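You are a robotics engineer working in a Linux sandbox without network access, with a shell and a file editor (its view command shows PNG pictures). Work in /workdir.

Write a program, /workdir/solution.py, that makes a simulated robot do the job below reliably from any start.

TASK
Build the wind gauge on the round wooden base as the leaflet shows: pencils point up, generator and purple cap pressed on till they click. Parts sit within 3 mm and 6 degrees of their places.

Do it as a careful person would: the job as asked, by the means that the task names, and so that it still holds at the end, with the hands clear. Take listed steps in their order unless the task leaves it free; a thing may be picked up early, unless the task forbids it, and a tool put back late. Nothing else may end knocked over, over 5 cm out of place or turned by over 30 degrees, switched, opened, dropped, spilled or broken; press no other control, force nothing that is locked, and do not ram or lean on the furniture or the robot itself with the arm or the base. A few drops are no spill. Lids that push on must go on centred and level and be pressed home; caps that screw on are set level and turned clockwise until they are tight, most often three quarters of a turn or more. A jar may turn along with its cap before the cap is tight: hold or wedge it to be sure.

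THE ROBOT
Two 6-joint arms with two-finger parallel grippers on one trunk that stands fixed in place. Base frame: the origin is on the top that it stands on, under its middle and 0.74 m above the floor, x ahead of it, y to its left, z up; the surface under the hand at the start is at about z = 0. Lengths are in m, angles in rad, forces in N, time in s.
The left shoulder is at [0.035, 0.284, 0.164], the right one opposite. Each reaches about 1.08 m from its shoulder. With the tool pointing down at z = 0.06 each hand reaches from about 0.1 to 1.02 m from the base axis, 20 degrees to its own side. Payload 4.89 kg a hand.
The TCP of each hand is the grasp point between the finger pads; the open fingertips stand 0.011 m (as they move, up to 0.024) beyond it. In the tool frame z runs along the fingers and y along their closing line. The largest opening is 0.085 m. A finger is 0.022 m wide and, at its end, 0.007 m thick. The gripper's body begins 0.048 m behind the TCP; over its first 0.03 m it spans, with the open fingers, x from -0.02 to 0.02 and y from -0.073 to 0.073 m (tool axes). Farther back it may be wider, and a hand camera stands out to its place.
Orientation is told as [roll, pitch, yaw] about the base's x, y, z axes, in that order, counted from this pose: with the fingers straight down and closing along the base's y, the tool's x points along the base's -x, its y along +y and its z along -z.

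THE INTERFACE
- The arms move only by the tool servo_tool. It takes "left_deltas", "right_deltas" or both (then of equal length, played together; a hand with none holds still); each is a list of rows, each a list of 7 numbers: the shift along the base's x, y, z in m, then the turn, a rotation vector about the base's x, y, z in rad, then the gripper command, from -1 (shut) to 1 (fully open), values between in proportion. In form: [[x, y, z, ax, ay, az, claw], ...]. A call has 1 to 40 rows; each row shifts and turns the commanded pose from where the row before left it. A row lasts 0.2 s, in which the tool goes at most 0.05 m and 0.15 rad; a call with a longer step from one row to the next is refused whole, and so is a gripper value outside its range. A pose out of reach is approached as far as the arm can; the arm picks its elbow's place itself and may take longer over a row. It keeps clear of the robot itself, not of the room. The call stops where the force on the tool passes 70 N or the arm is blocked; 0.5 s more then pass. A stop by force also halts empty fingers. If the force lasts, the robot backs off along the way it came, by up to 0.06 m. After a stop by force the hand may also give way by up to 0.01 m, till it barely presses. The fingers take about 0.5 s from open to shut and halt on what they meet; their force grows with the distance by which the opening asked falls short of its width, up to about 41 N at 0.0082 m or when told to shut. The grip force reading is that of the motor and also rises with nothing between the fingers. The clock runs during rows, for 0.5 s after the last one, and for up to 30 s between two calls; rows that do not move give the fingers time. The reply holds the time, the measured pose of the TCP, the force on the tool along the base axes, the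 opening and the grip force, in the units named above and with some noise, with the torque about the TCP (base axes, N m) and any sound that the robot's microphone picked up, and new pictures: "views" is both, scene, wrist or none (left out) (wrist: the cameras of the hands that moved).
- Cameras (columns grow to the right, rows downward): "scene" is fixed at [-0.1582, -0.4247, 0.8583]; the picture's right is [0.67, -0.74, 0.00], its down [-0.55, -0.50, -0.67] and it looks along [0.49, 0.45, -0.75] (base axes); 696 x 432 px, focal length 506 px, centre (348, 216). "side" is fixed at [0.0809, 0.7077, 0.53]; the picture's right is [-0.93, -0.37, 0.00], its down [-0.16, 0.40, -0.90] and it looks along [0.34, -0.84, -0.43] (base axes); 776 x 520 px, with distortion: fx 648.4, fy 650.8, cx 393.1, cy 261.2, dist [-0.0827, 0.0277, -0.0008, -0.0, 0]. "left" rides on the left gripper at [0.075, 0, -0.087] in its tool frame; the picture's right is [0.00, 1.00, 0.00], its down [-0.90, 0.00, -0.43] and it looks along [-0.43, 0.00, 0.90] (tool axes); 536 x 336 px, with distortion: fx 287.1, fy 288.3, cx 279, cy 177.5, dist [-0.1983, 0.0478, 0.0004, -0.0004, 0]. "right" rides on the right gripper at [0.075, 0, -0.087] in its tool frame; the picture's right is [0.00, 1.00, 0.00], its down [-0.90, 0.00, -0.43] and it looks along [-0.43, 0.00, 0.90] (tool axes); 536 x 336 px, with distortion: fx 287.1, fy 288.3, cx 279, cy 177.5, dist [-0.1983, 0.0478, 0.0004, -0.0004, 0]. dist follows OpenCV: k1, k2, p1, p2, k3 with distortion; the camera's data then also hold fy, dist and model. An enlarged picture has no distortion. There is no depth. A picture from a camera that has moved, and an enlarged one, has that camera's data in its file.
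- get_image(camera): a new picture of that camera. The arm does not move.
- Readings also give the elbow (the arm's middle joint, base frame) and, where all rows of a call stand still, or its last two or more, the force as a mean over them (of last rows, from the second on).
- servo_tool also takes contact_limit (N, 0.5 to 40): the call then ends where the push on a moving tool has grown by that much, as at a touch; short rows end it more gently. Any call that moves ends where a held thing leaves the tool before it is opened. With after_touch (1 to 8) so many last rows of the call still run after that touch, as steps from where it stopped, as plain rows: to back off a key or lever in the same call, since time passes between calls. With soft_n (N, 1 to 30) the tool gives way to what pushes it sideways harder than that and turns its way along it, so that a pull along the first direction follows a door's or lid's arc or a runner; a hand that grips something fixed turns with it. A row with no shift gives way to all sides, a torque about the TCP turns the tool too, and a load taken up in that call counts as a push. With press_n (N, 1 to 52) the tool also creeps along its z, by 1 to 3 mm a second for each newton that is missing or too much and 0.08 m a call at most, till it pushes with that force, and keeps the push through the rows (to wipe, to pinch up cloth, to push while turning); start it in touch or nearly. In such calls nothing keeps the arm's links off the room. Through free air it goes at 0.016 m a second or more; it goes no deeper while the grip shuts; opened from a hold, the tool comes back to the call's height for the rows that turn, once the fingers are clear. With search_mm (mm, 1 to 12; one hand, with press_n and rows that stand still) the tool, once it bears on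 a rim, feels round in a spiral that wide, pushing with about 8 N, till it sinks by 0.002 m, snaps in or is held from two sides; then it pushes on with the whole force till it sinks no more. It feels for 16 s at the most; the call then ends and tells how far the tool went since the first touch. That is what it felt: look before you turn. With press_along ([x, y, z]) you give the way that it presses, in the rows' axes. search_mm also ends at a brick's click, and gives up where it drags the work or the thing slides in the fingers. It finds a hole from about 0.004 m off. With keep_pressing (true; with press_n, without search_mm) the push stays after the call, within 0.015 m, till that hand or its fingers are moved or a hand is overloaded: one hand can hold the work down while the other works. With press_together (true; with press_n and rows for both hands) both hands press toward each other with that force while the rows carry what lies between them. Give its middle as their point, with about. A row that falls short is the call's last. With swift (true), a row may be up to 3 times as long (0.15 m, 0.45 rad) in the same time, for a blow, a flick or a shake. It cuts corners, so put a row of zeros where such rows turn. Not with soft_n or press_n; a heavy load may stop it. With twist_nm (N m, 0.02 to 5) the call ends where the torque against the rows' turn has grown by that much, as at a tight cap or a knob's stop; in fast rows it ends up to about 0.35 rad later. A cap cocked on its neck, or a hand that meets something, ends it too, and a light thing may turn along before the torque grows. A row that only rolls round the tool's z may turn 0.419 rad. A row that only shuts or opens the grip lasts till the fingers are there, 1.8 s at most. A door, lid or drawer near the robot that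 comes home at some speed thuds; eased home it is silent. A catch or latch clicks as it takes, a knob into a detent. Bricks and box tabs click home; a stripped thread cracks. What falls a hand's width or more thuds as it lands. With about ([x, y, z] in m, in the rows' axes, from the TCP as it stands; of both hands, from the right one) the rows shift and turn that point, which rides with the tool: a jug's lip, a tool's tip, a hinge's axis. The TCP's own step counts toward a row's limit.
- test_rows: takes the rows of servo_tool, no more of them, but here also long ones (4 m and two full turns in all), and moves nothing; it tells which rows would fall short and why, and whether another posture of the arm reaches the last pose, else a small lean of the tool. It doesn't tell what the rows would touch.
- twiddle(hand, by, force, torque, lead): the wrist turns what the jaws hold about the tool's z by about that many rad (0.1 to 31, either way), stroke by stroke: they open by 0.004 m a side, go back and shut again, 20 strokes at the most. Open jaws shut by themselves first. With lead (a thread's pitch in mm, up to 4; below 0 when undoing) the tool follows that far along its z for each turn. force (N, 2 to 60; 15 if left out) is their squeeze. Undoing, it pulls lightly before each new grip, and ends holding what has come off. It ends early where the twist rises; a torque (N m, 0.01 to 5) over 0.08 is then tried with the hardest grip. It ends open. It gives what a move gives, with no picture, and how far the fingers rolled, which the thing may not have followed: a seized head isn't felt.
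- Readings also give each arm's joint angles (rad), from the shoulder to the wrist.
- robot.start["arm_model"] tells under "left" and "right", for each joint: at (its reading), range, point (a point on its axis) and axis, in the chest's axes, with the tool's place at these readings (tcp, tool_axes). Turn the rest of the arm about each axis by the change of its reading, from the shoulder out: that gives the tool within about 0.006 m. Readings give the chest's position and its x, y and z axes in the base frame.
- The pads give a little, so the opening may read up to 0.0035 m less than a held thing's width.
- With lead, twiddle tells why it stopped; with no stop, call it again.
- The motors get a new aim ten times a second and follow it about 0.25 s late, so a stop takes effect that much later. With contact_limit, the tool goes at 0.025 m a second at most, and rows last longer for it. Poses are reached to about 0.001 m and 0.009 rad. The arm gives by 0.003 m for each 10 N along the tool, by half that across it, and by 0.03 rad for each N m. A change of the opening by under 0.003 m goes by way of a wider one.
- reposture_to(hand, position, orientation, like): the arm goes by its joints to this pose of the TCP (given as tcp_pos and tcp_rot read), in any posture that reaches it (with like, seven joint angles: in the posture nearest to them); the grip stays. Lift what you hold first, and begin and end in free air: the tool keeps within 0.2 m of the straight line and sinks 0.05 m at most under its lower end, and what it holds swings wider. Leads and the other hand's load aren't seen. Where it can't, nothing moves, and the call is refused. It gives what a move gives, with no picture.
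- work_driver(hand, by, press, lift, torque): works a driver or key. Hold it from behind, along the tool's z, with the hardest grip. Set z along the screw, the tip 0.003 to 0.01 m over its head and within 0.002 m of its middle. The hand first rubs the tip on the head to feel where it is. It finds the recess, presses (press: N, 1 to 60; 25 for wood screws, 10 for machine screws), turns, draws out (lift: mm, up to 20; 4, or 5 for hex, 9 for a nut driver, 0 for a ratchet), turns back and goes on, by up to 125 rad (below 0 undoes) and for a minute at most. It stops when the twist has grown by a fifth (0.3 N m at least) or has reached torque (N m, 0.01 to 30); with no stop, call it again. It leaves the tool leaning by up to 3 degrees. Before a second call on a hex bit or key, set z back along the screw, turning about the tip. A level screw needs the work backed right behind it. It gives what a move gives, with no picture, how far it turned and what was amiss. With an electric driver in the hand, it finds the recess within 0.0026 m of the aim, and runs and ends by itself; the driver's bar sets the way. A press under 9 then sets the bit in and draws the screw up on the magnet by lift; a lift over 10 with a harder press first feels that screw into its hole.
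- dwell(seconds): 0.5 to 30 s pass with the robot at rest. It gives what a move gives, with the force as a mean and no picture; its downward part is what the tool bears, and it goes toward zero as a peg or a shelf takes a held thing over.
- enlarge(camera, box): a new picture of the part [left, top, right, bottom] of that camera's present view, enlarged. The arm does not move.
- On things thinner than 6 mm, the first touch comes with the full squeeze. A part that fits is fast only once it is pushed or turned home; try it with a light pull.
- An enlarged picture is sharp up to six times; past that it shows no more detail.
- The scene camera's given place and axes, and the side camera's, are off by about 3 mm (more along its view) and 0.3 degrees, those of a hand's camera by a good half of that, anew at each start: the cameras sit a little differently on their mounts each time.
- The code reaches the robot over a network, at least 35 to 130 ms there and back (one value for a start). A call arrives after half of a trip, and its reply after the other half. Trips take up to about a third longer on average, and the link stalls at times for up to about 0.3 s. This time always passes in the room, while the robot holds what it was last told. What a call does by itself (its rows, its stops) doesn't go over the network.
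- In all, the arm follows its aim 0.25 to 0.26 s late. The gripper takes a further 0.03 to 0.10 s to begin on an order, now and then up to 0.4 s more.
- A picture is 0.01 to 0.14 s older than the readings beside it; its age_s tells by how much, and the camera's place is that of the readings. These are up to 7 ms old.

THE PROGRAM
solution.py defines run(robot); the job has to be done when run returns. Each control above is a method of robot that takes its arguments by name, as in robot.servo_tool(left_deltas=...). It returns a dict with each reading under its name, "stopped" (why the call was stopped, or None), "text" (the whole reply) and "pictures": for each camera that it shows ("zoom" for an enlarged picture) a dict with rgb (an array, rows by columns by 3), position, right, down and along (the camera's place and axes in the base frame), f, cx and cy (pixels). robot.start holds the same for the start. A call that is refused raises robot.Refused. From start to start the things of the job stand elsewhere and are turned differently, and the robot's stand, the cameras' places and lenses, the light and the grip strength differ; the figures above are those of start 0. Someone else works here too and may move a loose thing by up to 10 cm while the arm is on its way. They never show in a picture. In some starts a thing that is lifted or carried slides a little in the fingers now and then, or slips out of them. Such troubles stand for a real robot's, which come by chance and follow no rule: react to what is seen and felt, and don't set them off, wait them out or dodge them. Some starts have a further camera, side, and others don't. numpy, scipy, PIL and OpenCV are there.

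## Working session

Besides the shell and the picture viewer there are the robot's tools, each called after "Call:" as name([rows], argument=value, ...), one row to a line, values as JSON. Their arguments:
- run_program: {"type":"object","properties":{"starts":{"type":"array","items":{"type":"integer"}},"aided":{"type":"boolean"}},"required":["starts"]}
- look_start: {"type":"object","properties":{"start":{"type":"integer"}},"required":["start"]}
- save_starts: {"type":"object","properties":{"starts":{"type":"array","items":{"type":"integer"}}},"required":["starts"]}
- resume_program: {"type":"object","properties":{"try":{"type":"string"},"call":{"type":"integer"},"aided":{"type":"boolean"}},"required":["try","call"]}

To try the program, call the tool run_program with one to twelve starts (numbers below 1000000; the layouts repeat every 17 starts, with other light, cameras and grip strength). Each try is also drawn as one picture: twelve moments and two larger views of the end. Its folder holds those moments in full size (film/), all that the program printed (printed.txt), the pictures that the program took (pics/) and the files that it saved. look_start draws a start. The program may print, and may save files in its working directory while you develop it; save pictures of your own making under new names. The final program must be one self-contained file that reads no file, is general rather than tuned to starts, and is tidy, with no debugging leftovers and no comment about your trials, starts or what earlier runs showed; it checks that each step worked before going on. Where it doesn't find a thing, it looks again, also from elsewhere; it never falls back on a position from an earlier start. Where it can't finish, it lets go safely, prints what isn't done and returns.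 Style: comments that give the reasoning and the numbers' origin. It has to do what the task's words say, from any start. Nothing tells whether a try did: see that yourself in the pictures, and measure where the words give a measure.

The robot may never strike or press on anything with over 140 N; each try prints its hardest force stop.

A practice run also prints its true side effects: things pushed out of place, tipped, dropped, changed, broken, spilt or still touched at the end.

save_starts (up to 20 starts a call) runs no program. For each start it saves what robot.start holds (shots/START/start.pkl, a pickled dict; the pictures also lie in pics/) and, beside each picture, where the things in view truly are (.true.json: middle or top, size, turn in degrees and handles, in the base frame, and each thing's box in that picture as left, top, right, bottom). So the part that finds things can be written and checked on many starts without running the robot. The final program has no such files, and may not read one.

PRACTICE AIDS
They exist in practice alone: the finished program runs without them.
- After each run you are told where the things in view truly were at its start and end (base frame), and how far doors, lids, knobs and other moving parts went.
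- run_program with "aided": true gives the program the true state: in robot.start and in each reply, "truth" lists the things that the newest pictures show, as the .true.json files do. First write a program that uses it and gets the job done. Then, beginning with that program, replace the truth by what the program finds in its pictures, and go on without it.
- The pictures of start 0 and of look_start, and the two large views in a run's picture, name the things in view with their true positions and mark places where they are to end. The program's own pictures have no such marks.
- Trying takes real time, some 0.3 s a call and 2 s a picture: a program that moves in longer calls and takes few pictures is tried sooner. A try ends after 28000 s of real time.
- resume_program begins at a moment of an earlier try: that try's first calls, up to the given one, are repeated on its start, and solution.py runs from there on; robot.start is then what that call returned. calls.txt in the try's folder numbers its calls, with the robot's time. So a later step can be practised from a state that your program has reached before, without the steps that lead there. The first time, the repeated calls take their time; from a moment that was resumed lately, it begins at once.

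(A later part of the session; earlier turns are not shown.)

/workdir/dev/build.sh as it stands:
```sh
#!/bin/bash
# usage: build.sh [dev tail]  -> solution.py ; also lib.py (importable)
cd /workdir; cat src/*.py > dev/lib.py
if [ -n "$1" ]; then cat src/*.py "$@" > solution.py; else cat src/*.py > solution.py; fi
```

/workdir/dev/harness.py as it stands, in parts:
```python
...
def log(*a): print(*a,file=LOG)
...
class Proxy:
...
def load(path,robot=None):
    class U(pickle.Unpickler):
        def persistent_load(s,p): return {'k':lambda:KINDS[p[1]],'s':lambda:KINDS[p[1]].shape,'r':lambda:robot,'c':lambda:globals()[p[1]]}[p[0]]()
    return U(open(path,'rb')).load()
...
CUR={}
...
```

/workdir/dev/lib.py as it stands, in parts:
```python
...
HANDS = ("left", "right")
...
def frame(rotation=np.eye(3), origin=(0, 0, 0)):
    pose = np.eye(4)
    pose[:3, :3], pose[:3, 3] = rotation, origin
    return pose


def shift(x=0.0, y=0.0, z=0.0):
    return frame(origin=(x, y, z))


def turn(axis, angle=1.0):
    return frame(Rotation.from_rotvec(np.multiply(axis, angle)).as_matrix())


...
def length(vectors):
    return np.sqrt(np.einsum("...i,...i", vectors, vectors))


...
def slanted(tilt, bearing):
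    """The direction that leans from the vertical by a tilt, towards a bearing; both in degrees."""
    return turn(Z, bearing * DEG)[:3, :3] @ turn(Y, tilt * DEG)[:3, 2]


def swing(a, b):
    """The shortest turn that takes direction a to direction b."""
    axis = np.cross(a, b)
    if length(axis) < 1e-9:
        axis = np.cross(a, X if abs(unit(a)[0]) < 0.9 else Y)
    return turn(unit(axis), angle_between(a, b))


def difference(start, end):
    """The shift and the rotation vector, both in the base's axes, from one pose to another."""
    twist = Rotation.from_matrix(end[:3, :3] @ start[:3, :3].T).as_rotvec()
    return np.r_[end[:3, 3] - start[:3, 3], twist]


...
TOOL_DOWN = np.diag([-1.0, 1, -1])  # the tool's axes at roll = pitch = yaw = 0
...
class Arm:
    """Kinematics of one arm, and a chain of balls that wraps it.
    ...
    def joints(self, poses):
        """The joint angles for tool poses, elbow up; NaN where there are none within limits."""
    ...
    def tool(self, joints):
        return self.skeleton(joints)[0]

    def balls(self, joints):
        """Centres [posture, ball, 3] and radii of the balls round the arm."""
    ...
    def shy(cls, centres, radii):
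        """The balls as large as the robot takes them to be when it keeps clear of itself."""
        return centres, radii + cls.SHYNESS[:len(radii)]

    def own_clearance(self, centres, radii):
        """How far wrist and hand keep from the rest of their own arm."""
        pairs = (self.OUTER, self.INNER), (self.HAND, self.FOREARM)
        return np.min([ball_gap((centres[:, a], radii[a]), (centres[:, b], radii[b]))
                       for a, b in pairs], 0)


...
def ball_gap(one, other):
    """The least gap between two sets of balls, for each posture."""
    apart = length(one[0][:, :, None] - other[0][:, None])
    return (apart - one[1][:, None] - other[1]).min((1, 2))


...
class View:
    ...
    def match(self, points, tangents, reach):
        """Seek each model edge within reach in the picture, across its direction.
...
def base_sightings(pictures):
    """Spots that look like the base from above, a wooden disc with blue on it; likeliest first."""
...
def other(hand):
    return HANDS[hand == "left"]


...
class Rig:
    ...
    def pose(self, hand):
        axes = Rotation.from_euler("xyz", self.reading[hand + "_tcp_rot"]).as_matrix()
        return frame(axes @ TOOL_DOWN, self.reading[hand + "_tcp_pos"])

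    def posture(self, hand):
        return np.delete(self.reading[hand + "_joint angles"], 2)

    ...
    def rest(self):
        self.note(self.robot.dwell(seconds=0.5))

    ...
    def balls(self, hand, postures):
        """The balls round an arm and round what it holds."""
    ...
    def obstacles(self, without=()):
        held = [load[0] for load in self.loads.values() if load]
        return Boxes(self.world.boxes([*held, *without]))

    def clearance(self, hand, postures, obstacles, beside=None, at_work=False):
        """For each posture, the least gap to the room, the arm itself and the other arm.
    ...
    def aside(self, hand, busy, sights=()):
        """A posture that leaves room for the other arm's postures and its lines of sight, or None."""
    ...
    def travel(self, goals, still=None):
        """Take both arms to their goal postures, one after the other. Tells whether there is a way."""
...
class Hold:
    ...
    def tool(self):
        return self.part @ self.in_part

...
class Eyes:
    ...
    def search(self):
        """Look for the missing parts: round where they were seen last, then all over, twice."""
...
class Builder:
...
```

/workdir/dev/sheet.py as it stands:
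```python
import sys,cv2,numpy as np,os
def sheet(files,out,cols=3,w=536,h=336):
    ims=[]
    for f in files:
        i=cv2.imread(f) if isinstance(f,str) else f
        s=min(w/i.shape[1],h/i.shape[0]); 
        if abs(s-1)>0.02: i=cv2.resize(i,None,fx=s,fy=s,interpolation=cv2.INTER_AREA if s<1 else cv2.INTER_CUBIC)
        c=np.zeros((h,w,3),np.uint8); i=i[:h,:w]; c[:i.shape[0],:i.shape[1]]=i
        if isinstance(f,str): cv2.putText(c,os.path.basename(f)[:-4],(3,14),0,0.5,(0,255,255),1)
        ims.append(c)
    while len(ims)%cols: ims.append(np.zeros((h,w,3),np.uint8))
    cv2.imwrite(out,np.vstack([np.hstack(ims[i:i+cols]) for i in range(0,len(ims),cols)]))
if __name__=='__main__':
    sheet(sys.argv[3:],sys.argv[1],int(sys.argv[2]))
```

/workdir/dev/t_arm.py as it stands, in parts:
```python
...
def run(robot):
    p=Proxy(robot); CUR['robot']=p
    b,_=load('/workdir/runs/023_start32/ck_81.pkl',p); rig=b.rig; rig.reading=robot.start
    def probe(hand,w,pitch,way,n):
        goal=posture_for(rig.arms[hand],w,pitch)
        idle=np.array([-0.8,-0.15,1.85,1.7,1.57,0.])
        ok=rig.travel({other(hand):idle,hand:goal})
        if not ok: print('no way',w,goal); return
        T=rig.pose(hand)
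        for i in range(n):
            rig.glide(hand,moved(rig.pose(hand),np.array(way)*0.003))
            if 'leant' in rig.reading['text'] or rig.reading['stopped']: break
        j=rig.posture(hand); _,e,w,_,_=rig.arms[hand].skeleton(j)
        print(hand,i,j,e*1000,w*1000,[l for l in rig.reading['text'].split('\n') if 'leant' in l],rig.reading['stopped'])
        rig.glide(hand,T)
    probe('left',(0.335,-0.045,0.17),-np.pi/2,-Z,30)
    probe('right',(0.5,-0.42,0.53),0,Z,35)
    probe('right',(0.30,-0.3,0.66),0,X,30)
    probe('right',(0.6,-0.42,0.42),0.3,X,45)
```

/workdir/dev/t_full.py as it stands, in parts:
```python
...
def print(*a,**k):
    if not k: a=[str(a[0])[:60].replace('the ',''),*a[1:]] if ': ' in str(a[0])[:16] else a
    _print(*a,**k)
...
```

```bash
cd /workdir; ls -t dev | head -50; grep -l test_rows dev/*.py; grep -h -B1 "would meet" runs/023_*/log.txt | cut -c1-260 | head -40
```

```text
lib.py
t_arm.py
e_arm.py
t_full.py
harness.py
e_reg.py
ed.py
e_fit.py
e_1.py
lg
pics.py
e_p3.py
e_p2.py
e_plan.py
e_rec.py
e_log.py
t_survey2.py
e_v4.py
e_st.py
e_v3.py
e_id.py
e_col.py
e_v1.py
e_v2.py
ld.py
survey16.pkl
survey15.pkl
survey14.pkl
survey12.pkl
survey11.pkl
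survey10.pkl
survey8.pkl
survey7.pkl
survey6.pkl
survey5.pkl
survey4.pkl
survey2.pkl
survey1.pkl
t_probe.py
t_survey.py
t_aid.py
aid.py
t_ctl.py
makers.py
err10.pkl
dimfit.py
py
t_collect.py
build.sh
anlog.py
dev/lib.py
dev/t_probe.py
   #169 t330.7 l 25r d[ 115.75 -177.39  172.72] c0.04 {} -> [453.8 195.4 287.4] F[-0.8, -0.9, 0.6] op44.3 
      TEXT ['left hand out of reach, approached as far as the arm can: row 21 (row 21: the arm would meet the other arm; short by 0.005 m and 0.052 rad)'] []
--
   #408 t794.5 l 18r d[ -1.23 -42.98 -28.77] c0.04 {} -> [441.3 -69.4  86.8] F[-0.6, -0.1, -0.1] op45.0 
      TEXT ['left hand out of reach, approached as far as the arm can: row 15 (row 15: the arm would meet the other arm; short by 0.003 m and 0.105 rad)'] []
--
   #409 t795.5 l 9r d[ 0.  0. 80.] c0.04 {'soft_n': 30} -> [441.6 -69.3  88.9] F[-0.8, -0.7, -0.5] op45.0 
      TEXT ["left hand out of reach, approached as far as the arm can: row 1 (row 1: the arm would meet the robot's body; short by 0.008 m and 0.0 rad)"] []
--
   #703 t1451.3 r 12r d[204.65 121.23  39.7 ] c-1.00 {} -> [286.2  37.5 109.7] F[-2.3, -1.7, -0.8] op33.6 
      TEXT ['right hand out of reach, approached as far as the arm can: row 6 (row 6: the arm would meet the other arm; short by 0.017 m and 0.052 rad)'] []
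--
   #174 t382.2 l 19r d[ 115.85 -179.59  172.62] c0.04 {} -> [445.6 193.8 286.3] F[-0.4, -0.1, 0.0] op44.1 
      TEXT ['left hand out of reach, approached as far as the arm can: row 16 (row 16: the arm would meet the other arm; short by 0.006 m and 0.017 rad)'] []
--
   #185 t396.4 r 14r d[-72.1   10.35  11.16] c0.04 {} -> [274.8 268.5 117.6] F[-0.3, 0.1, -0.6] op44.2 
      TEXT ['right hand out of reach, approached as far as the arm can: row 11 (row 11: the arm would meet the other arm; short by 0.003 m and 0.052 rad)'] []
--
   #186 t397.2 r 6r d[ 0.  0. 50.] c0.04 {'soft_n': 30} -> [274.8 268.6 119.2] F[-0.3, -0.4, 0.4] op44.2 
      TEXT ["right hand out of reach, approached as far as the arm can: row 1 (row 1: the arm would meet the robot's body; short by 0.008 m and 0.0 rad)"] []
--
   #272 t546.0 l 15r d[ 165.75 -178.59  200.22] c0.04 {} -> [430.2 211.8 251.9] F[-7.9, 15.4, -6.9] op44.0 
      TEXT ['left hand out of reach, approached as far as the arm can: row 11 (row 11: the arm would meet the other arm; short by 0.006 m and 0.017 rad)'] []
--
   #273 t547.6 r 17r d[-155.65   80.62  -33.99] c0.04 {} -> [373.5 150.3 159.5] F[6.6, -18.2, 6.4] op44.6 
      TEXT ['right hand out of reach, approached as far as the arm can: row 1 (row 1: the arm would meet the other arm; short by 0.019 m and 0.105 rad)'] []
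--
   #274 t548.5 l 17r d[ -69.05 -120.06   39.72] c0.04 {} -> [430.3 211.3 252.1] F[-7.5, 18.0, -7.2] op44.0 
      TEXT ['left hand out of reach, approached as far as the arm can: row 1 (row 1: the arm would meet the other arm; short by 0.027 m and 0.087 rad)'] []
--
   #434 t874.2 l 19r d[ 38.15 -84.99 113.62] c0.04 {} -> [438.  185.8 290.5] F[0.0, 0.6, -0.1] op44.4 
      TEXT ['left hand out of reach, approached as far as the arm can: row 17 (row 17: the arm would meet the other arm; short by 0.006 m and 0.052 rad)'] []
--
   #479 t918.6 r 22r d[ 75.28 266.99   6.86] c-1.00 {} -> [406.3 242.1 134.4] F[0.7, -0.4, 0.3] op33.7 
      TEXT ['right hand out of reach, approached as far as the arm can: row 18 (row 18: the arm would meet the other arm; short by 0.019 m and 0.07 rad)'] []
--
   #480 t919.4 r 14r d[  0.   0. 125.] c-1.00 {'soft_n': 30} -> [406.  241.  136.4] F[-0.1, 0.7, -0.3] op33.7 
      TEXT ["right hand out of reach, approached as far as the arm can: row 1 (row 1: the arm would meet the robot's body; short by 0.008 m and 0.0 rad)"] []
--
   #623 t1202.1 r 17r d[-180.96 -181.11 -119.1 ] c0.04 {} -> [199.8  81.1  97.3] F[0.8, -0.5, 0.5] op44.2 
```

```bash
cd /workdir; cat dev/t_probe.py; ls -d runs/* | head -40 | tr '\n' ' '; for r in runs/*; do if grep -q "test_rows" $r/calls.txt 2>/dev/null; then echo; echo $r; ls $r; fi; done
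```

```text
def run(robot):
    p=Proxy(robot); CUR['robot']=p; b=Builder(p); w=b.world; rig=b.rig
    w.foot=base_sightings(robot.start['pictures'].values())[0]
    rng=np.random.default_rng(int(w.foot[1]*1000)%1000); data=[]
    def rand(hand,n):
        ps=[shift(rng.uniform(.1,.5),rng.uniform(-.45,.5),rng.uniform(.03,.35))@swing(Z,slanted(rng.uniform(0,60),rng.uniform(0,360)))@turn(Z,rng.uniform(-3.1,3.1))@frame(TOOL_DOWN) for _ in range(n)]
        q=rig.arms[hand].joints(ps); return q[~np.isnan(q[:,0])]
    for k in range(8):
        st=HANDS[k%2]; mv=other(st)
        if k%4<2: q=rig.retreats(st); q=q[rng.integers(len(q))]
        else: q=rand(st,200); q=q[rig.clearance(st,q,rig.obstacles())>0.03][0]
        try:
            a=rig.aside(mv,[q])
            if a is None or not rig.travel({mv:a,st:q}): continue
        except Setback as e: log(e)
        rig.rest()
        Q=rand(mv,600); c=rig.arms[mv].balls(Q); g=np.minimum(ball_gap(c,rig.arms[st].balls(rig.posture(st))),rig.arms[mv].own_clearance(*c))
        for goal in Q[(g>-0.03)&(g<0.03)][:25]:
            qs=rig.posture(mv)+(1-(1-np.linspace(0,1,41)[:,None])**1.7)*(goal-rig.posture(mv)); poses=[rig.pose(mv),*rig.arms[mv].tool(qs[1:])]
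            rows=[[*map(float,difference(*pr)),rig.claws[mv]] for pr in zip(poses,poses[1:])]
            try: r=robot.test_rows(**{mv+'_deltas':rows})
            except robot.Refused as e: log(e); continue
            data.append((mv,rig.posture(st),qs[1:],r['text']))
    pickle.dump(data,open('probe.pkl','wb'))
runs/002_start1 runs/003_start0 runs/004_start0 runs/005_start0 runs/006_start0 runs/007_start0 runs/008_start0 runs/009_start0 runs/010_start0 runs/011_start0 runs/012_start0 runs/013_start0 runs/014_start0 runs/015_start1 runs/015_start11 runs/015_start14 runs/016_start1 runs/016_start10 runs/016_start11 runs/016_start12 runs/016_start15 runs/016_start16 runs/016_start2 runs/016_start4 runs/016_start5 runs/016_start6 runs/016_start7 runs/016_start8 runs/017_start0 runs/017_start9 runs/018_start1 runs/018_start10 runs/018_start11 runs/018_start13 runs/018_start15 runs/018_start16 runs/018_start2 runs/018_start3 runs/018_start4 runs/018_start5 
runs/006_start0
calls.txt
film
film.png
g0.pkl
g0.png
g1.pkl
g1.png
g2.pkl
g2.png
g3.pkl
g3.png
pics
printed.txt
scene.pkl
scene.png
side.pkl
side.png
solution.py

runs/017_start0
calls.txt
film
film.png
log.txt
pics
printed.txt
probe.pkl
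solution.py

runs/017_start9
calls.txt
film
film.png
log.txt
pics
printed.txt
probe.pkl
solution.py
```

```bash
cd /workdir; cat > dev/e_shy.py <<'E'
from ld import *
import re
b,start=load('runs/023_start32/ck_81.pkl'); arms=b.rig.arms
data=[d for f in sorted(glob.glob('runs/*/probe.pkl')) for d in pickle.load(open(f,'rb'))]
print(len(data)); 
from collections import Counter
print(Counter(re.sub(r'[\d.]+','',d[3])[:110] for d in data).most_common(8))
names=['col']*4+['sho']*3+['upp']*7+['elb']*4+['for']*7+['w1']*2+['w2']*3+['w3']*3+['hand']*11
rows=[]
for mv,qs_,Q,text in data:
    m=re.search(r'row (\d+)[^;]*would meet (the other arm|the robot.s body|[a-z ]*)',text)
    if not m: continue
    i=int(m.group(1))-1
    c,r=arms[mv].balls(Q[i]); c2,r2=arms[other(mv)].balls(qs_)
    if 'other' in m.group(2):
        G=length(c[0][:,None]-c2[0][None])-r[:,None]-r2; a,bb=np.unravel_index(G.argmin(),G.shape)
        S=G-Arm.SHYNESS[:len(r),None]-Arm.SHYNESS[:len(r2)]
        rows.append((S.min()*1000,G.min()*1000,names[a],a,names[bb],bb))
for r in sorted(rows)[::-1][:25]: print('%.0f %.0f %s%d %s%d'%r)
print(len(rows),len(names),len(Arm.SHYNESS))
E
dev/py dev/e_shy.py
```

```text
350
[('every row is in reach', 152), ('right hand would fall short: row , , , , , , ,  (row : the arm would meet the other arm; short by  m and  rad;', 9), ('right hand would fall short: row , , , , , , , , , , , , , ,  (row : the arm would meet the other arm; short b', 6), ('left hand would fall short: row , , , , , , , , , , , , , , , , , , , , ,  (row : the arm would meet the other', 6), ('right hand would fall short: row , , , , , , , , , , , , , , , ,  (row : the arm would meet the other arm; sho', 5), ('left hand would fall short: row , , ,  (row : the arm would meet the other arm; short by  m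 and  rad; no clear', 5), ('right hand would fall short: row , , , ,  (row : the arm would meet the other arm; short by  m and  rad; no cl', 5), ('right hand would fall short: row , , , , , , , , , , , , , , , , ,  (row : the arm would meet the other arm; s', 4)]
6 34 w332 upp12
5 37 w229 elb14
3 35 hand37 elb14
3 15 w125 w228
2 34 w229 elb14
-0 26 hand37 upp12
-1 5 w229 hand39
-1 19 hand43 sho6
-2 10 w227 w229
-2 10 w125 w228
-3 3 w125 hand38
-5 11 hand43 col3
-5 27 w332 elb14
-5 18 hand39 upp9
-5 7 w125 w229
-5 15 hand38 upp9
-6 26 w228 elb14
-6 14 hand38 upp9
-7 13 hand38 upp8
-7 25 w332 elb14
-7 25 w332 elb14
-8 4 w229 hand36
-9 23 w228 elb14
-9 23 w332 elb15
-9 23 hand37 elb14
155 44 45
```

```bash
cd /workdir; cat > dev/t_probe.py <<'E'
def run(robot):
    p=Proxy(robot); CUR['robot']=p; b=Builder(p); w=b.world; rig=b.rig
    w.foot=base_sightings(robot.start['pictures'].values())[0]
    rng=np.random.default_rng(int(w.foot[1]*1000)%1000+7); data=[]
    def rand(hand,n):
        ps=[shift(rng.uniform(.1,.5),rng.uniform(-.35,.4),rng.uniform(.03,.35))@swing(Z,slanted(rng.uniform(0,75),rng.uniform(0,360)))@turn(Z,rng.uniform(-3.1,3.1))@frame(TOOL_DOWN) for _ in range(n)]
        q=rig.arms[hand].joints(ps); return q[~np.isnan(q[:,0])]
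    for k in range(10):
        st=HANDS[k%2]; mv=other(st)
        q=rand(st,200); q=q[rig.clearance(st,q,rig.obstacles())>0.05][0]
        try:
            a=rig.aside(mv,[q])
            if a is None or not rig.travel({mv:a,st:q}): continue
        except Setback as e: log(e)
        rig.rest()
        Q=rand(mv,2500); c,r=rig.arms[mv].balls(Q); c2,r2=rig.arms[st].balls(rig.posture(st))
        G=length(c[:,:,None]-c2[0])-r[:,None]-r2
        f=np.zeros(len(r),bool); f[18:27]=True; m=f[:,None]|f
        gf=np.where(m,G,1).min((1,2)); go=np.minimum(np.where(m,1,G).min((1,2)),rig.arms[mv].own_clearance(c,r))
        own=ball_gap((c[:,Arm.HAND],r[Arm.HAND]),(c[:,18:27],r[18:27]))
        goals=list(Q[(gf>-0.02)&(gf<0.01)&(go>gf+0.02)][:24])+list(Q[(own<0.03)&(G.min((1,2))>0.06)][:6])
        for goal in goals:
            qs=rig.posture(mv)+(1-(1-np.linspace(0,1,41)[:,None])**1.7)*(goal-rig.posture(mv)); poses=[rig.pose(mv),*rig.arms[mv].tool(qs[1:])]
            rows=[[*map(float,difference(*pr)),rig.claws[mv]] for pr in zip(poses,poses[1:])]
            try: r_=robot.test_rows(**{mv+'_deltas':rows})
            except robot.Refused as e: log(e); continue
            data.append((mv,rig.posture(st),qs[1:],r_['text']))
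    pickle.dump(data,open('probe.pkl','wb')); print(len(data))
E
dev/build.sh dev/harness.py dev/t_probe.py
```

```text
(no output)
```

Call:
run_program(starts=[0,9], aided=true)

```text
start 0: the program ran to its end; ended at 129 s after 294 calls; force stops 0; side effects: none; picture: runs/026_start0/film.png
truly, at the start (base frame, m): half pencil middle [0.27, 0.07, 0.056], turned -90.0 degrees; spacer sleeve middle [0.205, 0.123, 0.032], turned 16.0 degrees; half pencil middle [0.325, 0.07, 0.056], turned -70.0 degrees; spacer sleeve middle [0.408, 0.084, 0.032], turned -20.0 degrees; half pencil middle [0.38, 0.07, 0.056], turned -50.0 degrees; spacer sleeve middle [0.427, -0.027, 0.032], turned -112.0 degrees; tower deck middle [0.206, -0.015, 0.022], turned 102.0 degrees; rotor hub middle [0.442, -0.253, 0.021], turned 98.0 degrees; wind scoop middle [0.241, -0.291, 0.019], turned -40.0 degrees; wind scoop middle [0.213, -0.121, 0.016], turned 4.0 degrees; wind scoop middle [0.152, -0.294, 0.007], turned 1.0 degrees; wind scoop middle [0.458, -0.156, 0.019], turned 87.0 degrees; locking disc middle [0.12, -0.213, 0.004], turned -59.0 degrees; small generator middle [0.301, -0.173, 0.043], turned -163.0 degrees; spindle cap middle [0.314, -0.27, 0.02], turned 68.0 degrees; tower base middle [0.335, -0.045, 0.028], turned -90.0 degrees
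truly, at the end (base frame, m): half pencil middle [0.27, 0.07, 0.056], turned -90.0 degrees; spacer sleeve middle [0.205, 0.123, 0.032], turned 16.0 degrees; half pencil middle [0.325, 0.07, 0.056], turned -70.0 degrees; spacer sleeve middle [0.408, 0.084, 0.032], turned -20.0 degrees; half pencil middle [0.38, 0.07, 0.056], turned -50.0 degrees; spacer sleeve middle [0.427, -0.027, 0.032], turned -112.0 degrees; tower deck middle [0.206, -0.015, 0.022], turned 102.0 degrees; rotor hub middle [0.442, -0.253, 0.021], turned 98.0 degrees; wind scoop middle [0.241, -0.291, 0.019], turned -40.0 degrees; wind scoop middle [0.213, -0.121, 0.016], turned 4.0 degrees; wind scoop middle [0.152, -0.294, 0.007], turned 1.0 degrees; wind scoop middle [0.458, -0.156, 0.019], turned 87.0 degrees; locking disc middle [0.12, -0.213, 0.004], turned -59.0 degrees; small generator middle [0.301, -0.173, 0.043], turned -163.0 degrees; spindle cap middle [0.314, -0.27, 0.02], turned 68.0 degrees; pink wiping cloth middle [0.276, 0.458, 0.026], its own corners [[0.311, 0.37, 0.014], [0.299, 0.441, 0.005], [0.241, 0.581, 0.046], [0.314, 0.399, 0.037]], 24% lying open
265

start 9: the program ran to its end; ended at 91 s after 216 calls; force stops 0; side effects: none; picture: runs/026_start9/film.png
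truly, at the start (base frame, m): half pencil middle [0.27, 0.32, 0.056], turned -90.0 degrees; spacer sleeve middle [0.348, 0.357, 0.032], turned 72.0 degrees; half pencil middle [0.325, 0.32, 0.056], turned -70.0 degrees; spacer sleeve middle [0.28, 0.289, 0.032], turned 150.0 degrees; half pencil middle [0.38, 0.32, 0.056], turned -50.0 degrees; spacer sleeve middle [0.429, 0.246, 0.032], turned -40.0 degrees; tower deck middle [0.2, 0.313, 0.022], turned -5.0 degrees; rotor hub middle [0.232, 0.176, 0.021], turned -178.0 degrees; wind scoop middle [0.428, 0.068, 0.019], turned -83.0 degrees; wind scoop middle [0.174, 0.05, 0.011], turned -168.0 degrees; wind scoop middle [0.182, 0.142, 0.007], turned 97.0 degrees; wind scoop middle [0.448, -0.032, 0.019], turned 105.0 degrees; locking disc middle [0.299, -0.019, 0.016], turned -113.0 degrees; small generator middle [0.444, 0.191, 0.043], turned -26.0 degrees; spindle cap middle [0.237, 0.094, 0.02], turned -27.0 degrees; wind gauge leaflet middle [0.594, 0.302, 0.133], turned -90.0 degrees
truly, at the end (base frame, m): half pencil middle [0.27, 0.32, 0.056], turned -90.0 degrees; spacer sleeve middle [0.348, 0.357, 0.032], turned 72.0 degrees; half pencil middle [0.325, 0.32, 0.056], turned -70.0 degrees; spacer sleeve middle [0.28, 0.289, 0.032], turned 150.0 degrees; half pencil middle [0.38, 0.32, 0.056], turned -50.0 degrees; spacer sleeve middle [0.429, 0.246, 0.032], turned -40.0 degrees; tower deck middle [0.2, 0.313, 0.022], turned -5.0 degrees; rotor hub middle [0.232, 0.176, 0.021], turned -178.0 degrees; wind scoop middle [0.428, 0.068, 0.019], turned -83.0 degrees; wind scoop middle [0.174, 0.05, 0.011], turned -168.0 degrees; wind scoop middle [0.182, 0.142, 0.007], turned 97.0 degrees; wind scoop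 middle [0.448, -0.032, 0.019], turned 105.0 degrees; locking disc middle [0.299, -0.019, 0.016], turned -113.0 degrees; small generator middle [0.444, 0.191, 0.043], turned -26.0 degrees; spindle cap middle [0.237, 0.094, 0.02], turned -27.0 degrees; orange t-shirt middle [0.359, -0.391, 0.039], its own corners (two of the hem, then the upper outer ends) [[0.419, -0.367, 0.005], [0.368, -0.414, 0.005], [0.251, -0.381, 0.005], [0.334, -0.352, 0.005]], the middle of its top edge [0.343, -0.369, 0.08], 17% lying open
196
```

```bash
cd /workdir; cat > dev/e_shy.py <<'E'
from ld import *
import re
b,start=load('runs/023_start32/ck_81.pkl'); arms=b.rig.arms
data=[d for f in sorted(glob.glob('runs/*/probe.pkl')) for d in pickle.load(open(f,'rb'))]
from collections import Counter
print(len(data),Counter(re.findall(r'would meet ([a-z \']*)',' '.join(d[3] for d in data))))
names=['col']*4+['sho']*3+['upp']*7+['elb']*4+['for']*7+['w1']*2+['w2']*3+['w3']*4+['hand']*10
hit=[];free=[]
for mv,qs_,Q,text in data:
    m=re.search(r'\(row (\d+)[^;]*would meet (the other arm|the robot.s body|[a-z ]*)',text)
    c,r=arms[mv].balls(Q); c2,r2=arms[other(mv)].balls(qs_)
    G=length(c[:,:,None]-c2[0])-r[:,None]-r2
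    if m and 'other' in m.group(2):
        i=int(m.group(1))-1
        if i>0: hit.append((G[i],G[i-1],length(c[i]-c[i-1]).max())); free+=[G[i-1]]
    elif 'every row' in text: free+=[G[-1]]
H=np.array([h[0] for h in hit]); F=np.array(free); print(H.shape,F.shape)
np.savez('/tmp/shy.npz',H=H,F=F)
rows=[]
for G,G0,step in hit:
    S=G-Arm.SHYNESS[:len(r),None]-Arm.SHYNESS[:len(r2)]
    a,bb=np.unravel_index(G.argmin(),G.shape)
    rows.append((S.min()*1000,G.min()*1000,step*1000,names[a],a,names[bb],bb))
for r in sorted(rows)[::-1][:40]: print('%.0f %.0f step %.0f %s%d %s%d'%r)
E
dev/py dev/e_shy.py
```

```text
811 Counter({'the other arm': 532, "the robot's body": 56})
(532, 44, 44) (755, 44, 44)
9 21 step 10 w229 w126
7 19 step 10 w229 w125
7 19 step 27 hand37 w125
6 18 step 14 w125 hand37
6 18 step 9 w229 hand34
6 34 step 13 w332 upp12
5 11 step 15 hand39 w125
5 17 step 6 w229 for23
5 37 step 8 w229 elb14
5 17 step 9 w229 hand34
5 17 step 9 w229 w125
5 17 step 18 w125 w330
4 16 step 11 w228 w125
4 16 step 12 w228 w125
4 16 step 29 w228 w125
4 16 step 7 w228 w125
3 35 step 7 hand37 elb14
3 15 step 25 hand35 w125
3 15 step 11 w125 w228
3 15 step 12 w229 w125
2 8 step 14 w125 hand41
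2 14 step 14 w229 w125
2 8 step 6 w125 hand39
2 34 step 12 w229 elb14
2 14 step 7 w229 w125
1 13 step 8 w228 w125
1 13 step 9 w229 w125
1 13 step 17 w126 w229
1 13 step 9 w228 w125
1 1 step 9 hand40 hand39
1 13 step 16 w229 w125
1 13 step 6 w125 w228
1 13 step 17 w229 w125
1 13 step 8 w229 w125
0 6 step 18 hand37 hand41
0 12 step 14 w125 w229
0 12 step 6 w229 w125
0 12 step 10 w229 w125
0 12 step 13 w125 hand37
0 12 step 5 w228 w125
```

```bash
cd /workdir; cat > dev/e_shy2.py <<'E'
import numpy as np
d=np.load('/tmp/shy.npz'); H,F=d['H']*1000,d['F']*1000
groups=[4,3,7,4,7,1,1,3,2,3,2,7]
names='col sho upp elb for w1a w1b w2 w2b w3 body hand'.split()
print(sum(groups),H.shape)
def gaps(G,p): 
    P=np.repeat(p,groups); return (G-P[:,None]-P).min((1,2))
p=np.array([16,20,20,26,25,25,25,6,6,6,6,0.])
def cost(p): return 30*np.maximum(gaps(H,p)+1,0).sum()+np.maximum(-gaps(F,p),0).sum()
for it in range(6):
    for i in range(len(p)):
        if names[i] in('for','w1a','w1b'): continue
        vs=np.arange(0,36,1.); cs=[cost(np.r_[p[:i],v,p[i+1:]]) for v in vs]; p[i]=vs[np.argmin(cs)]
print(dict(zip(names,p)),np.sort(gaps(H,p))[::-1][:10].round(),np.percentile(gaps(F,p),[10,50,90]))
E
python dev/e_shy2.py; grep -l "F\[-7.9, 15.4" runs/023*/log.txt
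```

```text
44 (532, 44, 44)
{'col': np.float64(1.0), 'sho': np.float64(20.0), 'upp': np.float64(16.0), 'elb': np.float64(35.0), 'for': np.float64(25.0), 'w1a': np.float64(25.0), 'w1b': np.float64(25.0), 'w2': np.float64(0.0), 'w2b': np.float64(0.0), 'w3': np.float64(0.0), 'body': np.float64(0.0), 'hand': np.float64(0.0)} [ 3.  3.  2.  0. -0. -1. -1. -1. -2. -2.] [-27.07376038  -4.65579808  81.93336746]
runs/023_start23/log.txt
```

```bash
cd /workdir; python - <<'E'
import re,glob,numpy as np
for f in sorted(glob.glob('runs/023_*/log.txt')):
    for l in open(f):
        m=re.match(r'\s+#(\d+) t\S+ (\w) (\d+)r d\[(.*?)\] c(\S+) (\{.*\}) -> \[(.*?)\] F\[(.*?)\]',l)
        if m and 'press' not in m.group(6):
            F=np.array([float(x) for x in m.group(8).split(',')]); d=np.array([float(x) for x in m.group(4).split()])
            if np.linalg.norm(F)>6 and np.linalg.norm(d)>1: print(f[9:16],l.strip()[:170])
E
sed -n '/#268 /,/#280 /p' runs/023_start23/log.txt | cut -c1-220
```

```text
start19 #518 t1048.4 l 13r d[170.95  79.14 187.82] c0.04 {} -> [359.7  92.2 290.3] F[-9.47, -1.73, -3.61] op44.1
start21 #616 t1264.8 r 7r d[ 0.  0. 60.] c-1.00 {'soft_n': 30} -> [163.6 -34.6  29.7] F[-3.8, -1.2, 7.0] op27.7 stopped in row 2 (right hand): the force on the tool passed its li
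start23 #272 t546.0 l 15r d[ 165.75 -178.59  200.22] c0.04 {} -> [430.2 211.8 251.9] F[-7.9, 15.4, -6.9] op44.0
start23 #273 t547.6 r 17r d[-155.65   80.62  -33.99] c0.04 {} -> [373.5 150.3 159.5] F[6.6, -18.2, 6.4] op44.6
start23 #274 t548.5 l 17r d[ -69.05 -120.06   39.72] c0.04 {} -> [430.3 211.3 252.1] F[-7.5, 18.0, -7.2] op44.0
   #268 t540.8 l 13r d[-115.95   78.73  -68.56] c0.04 {} -> [270.3 359.   91.6] F[0.04, 0.33, -0.1] op44.4 
   rec270_92_green at[219.05 321.02  31.77] tilt1 ev108 like[0.94] err0.2 t0.4
   #272 t546.0 l 15r d[ 165.75 -178.59  200.22] c0.04 {} -> [430.2 211.8 251.9] F[-7.9, 15.4, -6.9] op44.0 
      TEXT ['left hand out of reach, approached as far as the arm can: row 11 (row 11: the arm would meet the other arm; short by 0.006 m and 0.017 rad)'] []
  SETBACK the left arm fell short of its goal: out of reach
   #273 t547.6 r 17r d[-155.65   80.62  -33.99] c0.04 {} -> [373.5 150.3 159.5] F[6.6, -18.2, 6.4] op44.6 
      TEXT ['right hand out of reach, approached as far as the arm can: row 1 (row 1: the arm would meet the other arm; short by 0.019 m and 0.105 rad)'] []
  SETBACK the right arm fell short of its goal: out of reach
   #274 t548.5 l 17r d[ -69.05 -120.06   39.72] c0.04 {} -> [430.3 211.3 252.1] F[-7.5, 18.0, -7.2] op44.0 
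      TEXT ['left hand out of reach, approached as far as the arm can: row 1 (row 1: the arm would meet the other arm; short by 0.027 m and 0.087 rad)'] []
  SETBACK the left arm fell short of its goal: out of reach
   #275 t551.9 r 13r d[ -12.25 -241.74  132.32] c0.04 {} -> [356.8 -88.3 287.9] F[-0.43, -0.24, 0.02] op44.5 
  SETBACK the right arm fell short of its goal: None
   #276 t555.1 l 13r d[-212.42   94.29 -137.86] c0.04 {} -> [219.2 303.1 117.4] F[-0.06, 0.17, -0.03] op44.4 
   rec278_93_green at[219.3  321.01  31.81] tilt0 ev236 like[0.97 0.92] err0.4 t5.3
 plan 0.7 0.9s
     right w15 lean0 az-75 tip[-0.  0. 26.] gap4 so0.04 c0.3+0.1
     right w15 lean0 az-120 tip[-0.  0. 26.] gap4 so0.09 c0.4+0.1
 > pick
   #280 t562.9 l 14r d[-223.72 -160.13  124.45] c0.04 {} -> [ -4.6 143.9 243.1] F[-0.23, 0.01, 0.28] op44.4 
```

```bash
cd /workdir; for s in 18 19 21 22 23 25 27 28 29 30 32 33; do echo "== $s"; grep -E "^=====|SETBACK" runs/023_start$s/log.txt | sed -e 's/ call .*//' -e 's/  SETBACK the /  /' -e 's/  SETBACK /  /' -e 's/===== //' | cut -c1-60 | uniq -c | awk '{c=$1;$1=""; if ($0 ~ /^ (pencil|sleeve|deck|generator|hub|scoop|disc|cap)( [0-9])?$/) {t=$0} else {print t":"$0 (c>1?" x"c:"")}}'; done
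```

```text
== 18
 pencil 3: left arm fell short of its goal: out of reach
 sleeve 3: there is no clear way for the right hand
 generator: left arm fell short of its goal: out of reach
 hub: hub is not where it was seen
 scoop 3: hands cannot meet
 scoop 4: there is no clear way for the right hand x2
 scoop 4: right arm fell short of its goal: out of reach
== 19
 sleeve 2: sleeve does not show in its place
== 21
 pencil 2: pencil has been moved
 sleeve 3: fingers met something on the way to the sleeve x2
 generator: there is no clear way for the right hand
 scoop 1: scoop slipped out of the right hand
 scoop 1: scoop had to be moved to get a grip on it
 scoop 1: fingers did not close on the scoop as planned
 scoop 1: scoop slipped out of the right hand x2
 scoop 1: scoop had to be moved to get a grip on it x3
 scoop 1: fingers did not close on the scoop as planned
 scoop 1: scoop does not show in the fingers
== 22
 pencil 3: left arm fell short of its goal: out of reach
 scoop 4: there is no clear way for the left hand
 scoop 4: scoop had to be moved to get a grip on it
 scoop 4: fingers did not close on the scoop as planned
== 23
 pencil 3: right arm fell short of its goal: out of reach
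 sleeve 2: left arm fell short of its goal: out of reach
 sleeve 2: right arm fell short of its goal: out of reach
 sleeve 2: left arm fell short of its goal: out of reach
 sleeve 2: right arm fell short of its goal: None
 sleeve 3: there is no clear way for the right hand
 hub: hub is not where it was seen
 scoop 2: fingers did not close on the scoop as planned
 scoop 3: scoop is not where it was seen
 scoop 3: scoop had to be moved to get a grip on it
 scoop 3: scoop is not where it was seen
 scoop 3: scoop had to be moved to get a grip on it x4
 scoop 3: scoop is not where it was seen
 scoop 3: scoop had to be moved to get a grip on it x2
== 25
 scoop 1: right arm fell short of its goal: out of reach
 scoop 4: right arm fell short of its goal: out of reach x2
 scoop 4: right arm fell short of its goal: stopped in row 23 (right
 scoop 4: scoop does not go in
 cap: cap had to be moved to get a grip on it
== 27
 pencil 3: left arm fell short of its goal: out of reach
 sleeve 1: left arm fell short of its goal: out of reach
 sleeve 2: no camera can get a view of that spot
 scoop 3: there is no clear way for the left hand
 scoop 3: left arm fell short of its goal: out of reach
 scoop 3: there is no clear way for the left hand
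 scoop 3: hands cannot meet
 scoop 4: there is no clear way for the left hand x10
== 28
 scoop 4: left arm fell short of its goal: out of reach
 scoop 4: no camera can get a view of that spot
== 29
 scoop 1: fingers did not close on the scoop as planned
 scoop 1: scoop is not where it was seen
 scoop 2: left arm fell short of its goal: out of reach
 scoop 3: fingers met something on the way to the scoop
 scoop 4: there is no clear way for the left hand
 scoop 4: no camera can get a view of that spot x9
== 30
: right arm fell short of its goal: out of reach
 sleeve 1: left arm fell short of its goal: out of reach x2
 generator: generator has been moved
 scoop 4: scoop slipped out of the left hand
 scoop 4: fingers did not close on the scoop as planned
 scoop 4: scoop had to be moved to get a grip on it
 scoop 4: fingers did not close on the scoop as planned
 scoop 4: scoop had to be moved to get a grip on it
 scoop 4: scoop is not where it was seen
 scoop 4: scoop had to be moved to get a grip on it
 scoop 4: scoop is not where it was seen x2
 scoop 4: scoop had to be moved to get a grip on it
== 32
 pencil 3: pencil does not go in x3
 scoop 2: left arm fell short of its goal: out of reach
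 scoop 4: scoop had to be moved to get a grip on it x10
== 33
 deck: there is no clear way for the right hand
 scoop 4: hands cannot meet
 scoop 4: left arm fell short of its goal: out of reach
 scoop 4: no camera can get a view of that spot x3
 scoop 4: scoop slipped out of the left hand x2
 scoop 4: scoop had to be moved to get a grip on it x4
```

```bash
cd /workdir; dev/lg 023_21 '===== scoop 1' zzz all | grep -v -E "TEXT|^   rec.*(black|metal)" | cut -c1-175 | head -120
```

```text
===== scoop 1 call 519 pics 169 real 1658 in calls 1169
 > scan
 > scan
 > scan
 > inspect
   #520 t1025.9 r 26r d[-193.51  -26.82  -80.48] c0.04 {} -> [ 198.6 -138.4   82. ] F[0.1, -0.06, -0.2] op44.5 
   rec522_147_red at[ 155.78 -111.78    6.31] tilt89 ev166 like[0.81] err0.8 t2.9
   #524 t1032.5 r 13r d[ 112.1  -147.4   159.85] c0.04 {} -> [ 311.4 -286.5  239.7] F[0.04, 0.07, 0.02] op44.5 
   #525 t1035.7 l 13r d[-108.06  -66.38 -126.03] c0.04 {} -> [ 205.2 -110.    79.2] F[-0.49, -0.12, 0.17] op44.5 
   rec527_148_red at[ 155.89 -111.58    6.28] tilt89 ev272 like[0.65 0.79] err0.8 t7.5
 plan 6.5 4.6s
     right w34 lean36 az175 tip[51.4  -2.24 -1.76] gap4 so0.04 c0.6+1.7
     right w34 lean63 az38 tip[51.4  -2.24 -1.76] gap4 so0.04 c4.2+1.7
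 > pick
   #529 t1047.5 l 12r d[-48.64  94.85 212.62] c0.04 {} -> [158.1 -16.1 290.6] F[0.04, 0.26, 0.03] op44.5 
   #530 t1052.5 r 22r d[-107.48  172.69 -176.57] c0.04 {} -> [ 204.7 -112.4   63.7] F[-0.32, -0.15, 0.04] op44.5 
   fit532_149_scoop moved[ 0.09  0.04  0.12 -0.04  0.22  0.16] at[ 125.31 -129.49    4.53] tilt89.1 sc[0.63 0.64 0.78]
 > close_on
   #533 t1055.7 r 5r d[-6.18  0.79 -8.8 ] c-0.01 {'soft_n': 30, 'contact_limit': 5} -> [ 198.6 -112.2   55.2] F[-0.5, -0.1, 0.1] op41.9 
   #534 t1058.1 r 9r d[-17.1    5.95 -24.41] c-0.01 {'soft_n': 30, 'contact_limit': 5} -> [ 181.8 -106.7   30.1] F[-0.9, 0.5, -0.2] op41.9 
   #535 t1059.1 r 2r d[-0.47  0.51  0.45] c-0.01 {'press_n': 1} -> [ 181.9 -106.7   30.2] F[0.2, 0.2, 0.2] op41.9 
   #536 t1060.1 r 2r d[-0.5   0.48  0.46] c-0.01 {'press_n': 1} -> [ 181.3 -105.7   32.4] F[0.8, -0.1, -0.4] op41.9 
   #537 t1061.1 r 2r d[ 0.81 -0.74 -0.74] c-0.01 {'press_n': 1} -> [ 182.8 -106.5   32.2] F[-0.5, 0.5, 0.0] op41.9 
   #538 t1062.5 r 3r d[0. 0. 0.] c-1.00 {} -> [ 182.8 -106.5   32.1] F[-0.08, -0.04, -0.23] op33.5 
   #539 t1064.5 r 7r d[ 0.  0. 60.] c-1.00 {'soft_n': 30} -> [ 182.6 -106.6   91.8] F[0.4, 0.8, 0.0] op33.5 
 > bring
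   #540 t1066.1 r 27r d[170.49 -11.18 117.5 ] c-1.00 {} -> [ 231.6 -113.9  127.9] F[0.5, -0.6, 0.0] op0.0 stopped in row 5 (right hand): the held thing left the tool; the comm
  SETBACK the scoop slipped out of the right hand
 > scan
   #541 t1068.6 l 9r d[-27.89 -57.69 -47.02] c0.04 {} -> [131.2 -73.7 243.1] F[-0.21, 0.29, 0.3] op44.5 
   rec544_150_red at[176.56 -52.77  13.7 ] tilt98 ev136 like[0.79] err4.9 t1.7
 > scan
 > scan
 > inspect
   #545 t1075.7 r 15r d[ 254.12 -172.3   163.52] c0.04 {} -> [ 484.5 -285.1  293.5] F[-0.24, -0.31, 0.21] op43.8 
   #546 t1079.9 l 18r d[  46.17  -15.18 -152.49] c0.04 {} -> [176.7 -90.4  90.4] F[-0.01, -0.13, -0.01] op44.5 
   rec548_151_red at[178.32 -53.63  10.23] tilt89 ev141 like[0.81] err1.4 t2.7
   #550 t1090.8 r 33r d[-445.24   34.06  198.28] c0.04 {} -> [  40.3 -253.5  488.2] F[-0.6, -0.15, 0.13] op43.8 
   #551 t1094.8 l 17r d[-36.87   8.03  -7.91] c0.04 {} -> [140.1 -80.8  83.3] F[0.0, 0.07, 0.06] op44.5 
   rec553_152_red at[177.71 -53.4    8.85] tilt89 ev274 like[0.82 0.78] err0.5 t8.4
 plan inf 4.2s
 > loosen
   #555 t1114.2 l 24r d[ 37.61 -24.53  22.12] c-1.00 {} -> [ 176.4 -105.   105.2] F[-0.19, -0.23, -0.38] op0.2 
   #556 t1119.0 l 21r d[  1.31  -0.33 -79.78] c-1.00 {'soft_n': 30, 'contact_limit': 5} -> [ 178.7 -105.4   25.3] F[-0.5, 0.2, 0.3] op0.2 
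   #557 t1125.0 l 27r d[-0.99 50.07  0.12] c-1.00 {'soft_n': 30, 'contact_limit': 5} -> [178.8 -55.9  25.2] F[0.3, 0.2, -0.2] op0.2 
   #558 t1126.0 l 2r d[ 0. -3.  0.] c-1.00 {'soft_n': 30} -> [179.  -59.   25.3] F[-0.6, 0.3, 0.3] op0.2 
 > let_go
   #559 t1127.2 l 3r d[0. 0. 0.] c-1.00 {} -> [178.9 -59.   25.3] F[-0.14, 0.1, -0.3] op0.2 
   #560 t1129.0 l 6r d[ 0.09 -0.18 45.  ] c-1.00 {'soft_n': 30} -> [178.5 -59.1  69.9] F[0.5, -0.7, -0.7] op0.2 
  SETBACK the scoop had to be moved to get a grip on it
 > scan
 > scan
 > inspect
   #561 t1132.3 l 11r d[ 0.73  9.12 17.85] c0.04 {} -> [179.7 -49.8  87.1] F[0.3, -0.04, -0.08] op44.3 
   rec563_153_red at[177.35 -11.99  11.51] tilt88 ev149 like[0.84] err2.8 t2.1
   #565 t1142.8 l 32r d[32.02  9.47 -4.32] c0.04 {} -> [212.1 -40.4  83.3] F[-0.14, 0.17, -0.02] op44.3 
   rec567_154_red at[176.04 -11.42   8.79] tilt89 ev280 like[0.78 0.85] err0.6 t9.4
 plan 10.6 5.5s
     right w34 lean13 az-142 tip[59.49 -1.21 -5.03] gap2 so0.04 c1.7+3.7
     right w34 lean39 az-111 tip[59.49 -1.21 -5.03] gap2 so0.1 c1.7+3.7
     left w4 lean39 az123 tip[26.25  0.    3.83] gap4 so0.1 c0.5+0.5
     left w4 lean15 az91 tip[26.25  0.    3.83] gap4 so0.06 c0.5+0.5
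 > pick
   #569 t1155.7 l 17r d[149.15 131.94 208.52] c0.04 {} -> [360.3  92.  293. ] F[0.03, -0.12, -0.02] op44.3 
   #570 t1160.7 r 22r d[ 137.29  227.74 -422.22] c0.04 {} -> [176.7 -23.6  66.8] F[0.24, 0.55, -0.17] op43.8 
   fit572_155_scoop moved[-0.03  0.1  -0.09 -0.   -0.   -0.02] at[183.39  23.29   4.86] tilt89.1 sc[0.92 0.78 0.83]
 > close_on
   #573 t1164.0 r 5r d[ -0.79  -3.27 -10.85] c-0.11 {'soft_n': 30, 'contact_limit': 5} -> [176.4 -26.3  55.9] F[-0.4, -0.3, -0.1] op37.5 
   #574 t1166.4 r 9r d[ -5.98  -4.51 -29.08] c-0.11 {'soft_n': 30, 'contact_limit': 5} -> [170.2 -30.7  26.9] F[-0.4, 0.1, 0.1] op37.5 
   #575 t1167.8 r 3r d[0. 0. 0.] c-1.00 {} -> [170.8 -31.4  29.8] F[-0.05, -1.16, 5.77] op28.9 
 > let_go
   #576 t1170.1 r 3r d[0. 0. 0.] c-0.11 {} -> [170.8 -30.9  30. ] F[-0.34, -0.39, 3.07] op37.6 
   #577 t1171.5 r 4r d[ 5.43  3.93 29.24] c-0.11 {'soft_n': 30} -> [176.1 -27.6  58.8] F[0.7, 0.3, -0.3] op37.6 
  SETBACK the fingers did not close on the scoop as planned
 > scan
 > scan
 > inspect
   #578 t1176.2 r 18r d[-6.02 34.4  36.05] c0.04 {} -> [170.3   6.8  96.3] F[0.04, -0.14, -0.08] op43.7 
   rec580_156_red at[177.65 -13.15   8.93] tilt89 ev137 like[0.8] err0.4 t1.3
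   #582 t1185.0 r 22r d[190.95 -97.94 195.52] c0.04 {} -> [362.3 -92.2 289.7] F[0.54, -0.11, -0.16] op43.7 
   #583 t1191.2 l 28r d[-183.71 -128.93 -200.95] c0.04 {} -> [176.3 -38.4  92.1] F[0.18, -0.09, -0.41] op44.3 
   rec585_157_red at[177.65 -12.92   8.86] tilt89 ev261 like[0.79 0.79] err0.4 t7.1
 plan 9.6 1.9s
     right w34 lean2 az-148 tip[59.63  0.76 -5.14] gap4 so0.04 c0.2+4.6
     right w34 lean45 az-85 tip[59.63  0.76 -5.14] gap4 so0.1 c0.2+4.6
     left w4 lean45 az114 tip[23.03  0.    0.59] gap4 so0.1 c0.4+0.2
     left w4 lean15 az91 tip[23.03  0.    0.59] gap4 so0.04 c0.4+0.2
 > pick
   #587 t1206.7 l 31r d[185.05 129.84 199.72] c0.04 {} -> [361.6  94.5 291.9] F[0.47, -0.24, -0.09] op44.3 
   #588 t1211.5 r 21r d[-198.51   55.82 -224.31] c0.04 {} -> [164.5 -36.   67. ] F[0.25, 0.13, -0.32] op43.7 
   fit590_158_scoop moved[ 0.06  0.48 -0.32 -0.22  1.14  0.09] at[188.74  21.21   4.93] tilt90.1 sc[0.72 0.82 0.69]
 > close_on
   #591 t1214.7 r 5r d[  0.6    0.59 -11.32] c-0.01 {'soft_n': 30, 'contact_limit': 5} -> [164.4 -36.   56.2] F[-0.3, -0.3, 0.0] op41.9 
   #592 t1217.1 r 9r d[  0.9    1.45 -30.41] c-0.01 {'soft_n': 30, 'contact_limit': 5} -> [165.4 -34.7  25. ] F[0.8, 0.0, -0.5] op41.9 
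   #593 t1218.7 r 3r d[0. 0. 0.] c-1.00 {} -> [165.5 -34.4  26. ] F[-0.9, -0.11, 1.95] op31.1 
   #594 t1220.1 r 7r d[ 0.  0. 60.] c-1.00 {'soft_n': 30} -> [165.5 -34.5  48.4] F[-0.6, 0.3, 0.1] op0.0 stopped in row 4 (right hand): the held thing left the tool; the comma
  SETBACK the scoop slipped out of the right hand
 > scan
   #595 t1223.4 l 13r d[-55.83 -39.2  -91.  ] c0.04 {} -> [306.8  54.7 201.7] F[-0.05, -0.32, -0.14] op44.3 
   rec599_160_red at[177.68 -12.04  12.28] tilt89 ev114 like[0.75] err3.4 t2.7
 > scan
 > scan
 > inspect
   #600 t1230.3 l 10r d[129.25 126.01  90.12] c0.04 {} -> [432.9 179.5 291.5] F[0.17, 0.19, 0.11] op44.3 
   #601 t1233.5 r 13r d[29.73 42.35 47.08] c0.04 {} -> [195.3   7.9  95.3] F[-0.05, 0.28, 0.03] op43.8 
   rec603_161_red at[175.87 -12.44   8.73] tilt88 ev143 like[0.85] err0.5 t1.9
   #605 t1241.2 r 18r d[-15.89  15.02  -6.48] c0.04 {} -> [178.9  23.1  89. ] F[0.51, -0.23, -0.35] op43.8 
   rec607_162_red at[175.95 -12.38   8.26] tilt89 ev224 like[0.7  0.76] err0.8 t9.9
 plan 9.3 3.6s
     right w34 lean1 az-145 tip[59.63  1.13 -5.14] gap4 so0.04 c0.2+4.3
     right w34 lean45 az-85 tip[59.63  1.13 -5.14] gap4 so0.1 c0.2+4.3
     left w4 lean45 az114 tip[23.03  0.    0.59] gap4 so0.1 c0.4+0.2
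     left w4 lean15 az91 tip[23.03  0.    0.59] gap4 so0.04 c0.4+0.2
 > pick
   #609 t1256.0 r 29r d[-15.62 -58.37 -24.  ] c0.04 {} -> [163.6 -36.5  65.7] F[0.15, -0.2, 0.07] op43.8 
   fit611_163_scoop moved[ 0.23  0.05  0.28  0.23  0.17 -0.21] at[185.61  21.72   4.13] tilt89.2 sc[0.59 0.71 0.79]
 > close_on
   #612 t1259.1 r 5r d[  0.18   1.37 -10.59] c-0.01 {'soft_n': 30, 'contact_limit': 5} -> [163.3 -35.4  55.5] F[0.6, -0.2, -0.4] op42.1 
   #613 t1261.5 r 9r d[  0.95   0.72 -30.38] c-0.01 {'soft_n': 30, 'contact_limit': 5} -> [164.5 -33.8  24.7] F[0.4, 0.3, -0.2] op42.1 
   #614 t1262.5 r 2r d[-0.24 -0.87 -0.02] c-0.01 {'press_n': 1} -> [164.2 -35.   25.7] F[0.5, 0.0, 0.1] op42.1 
```

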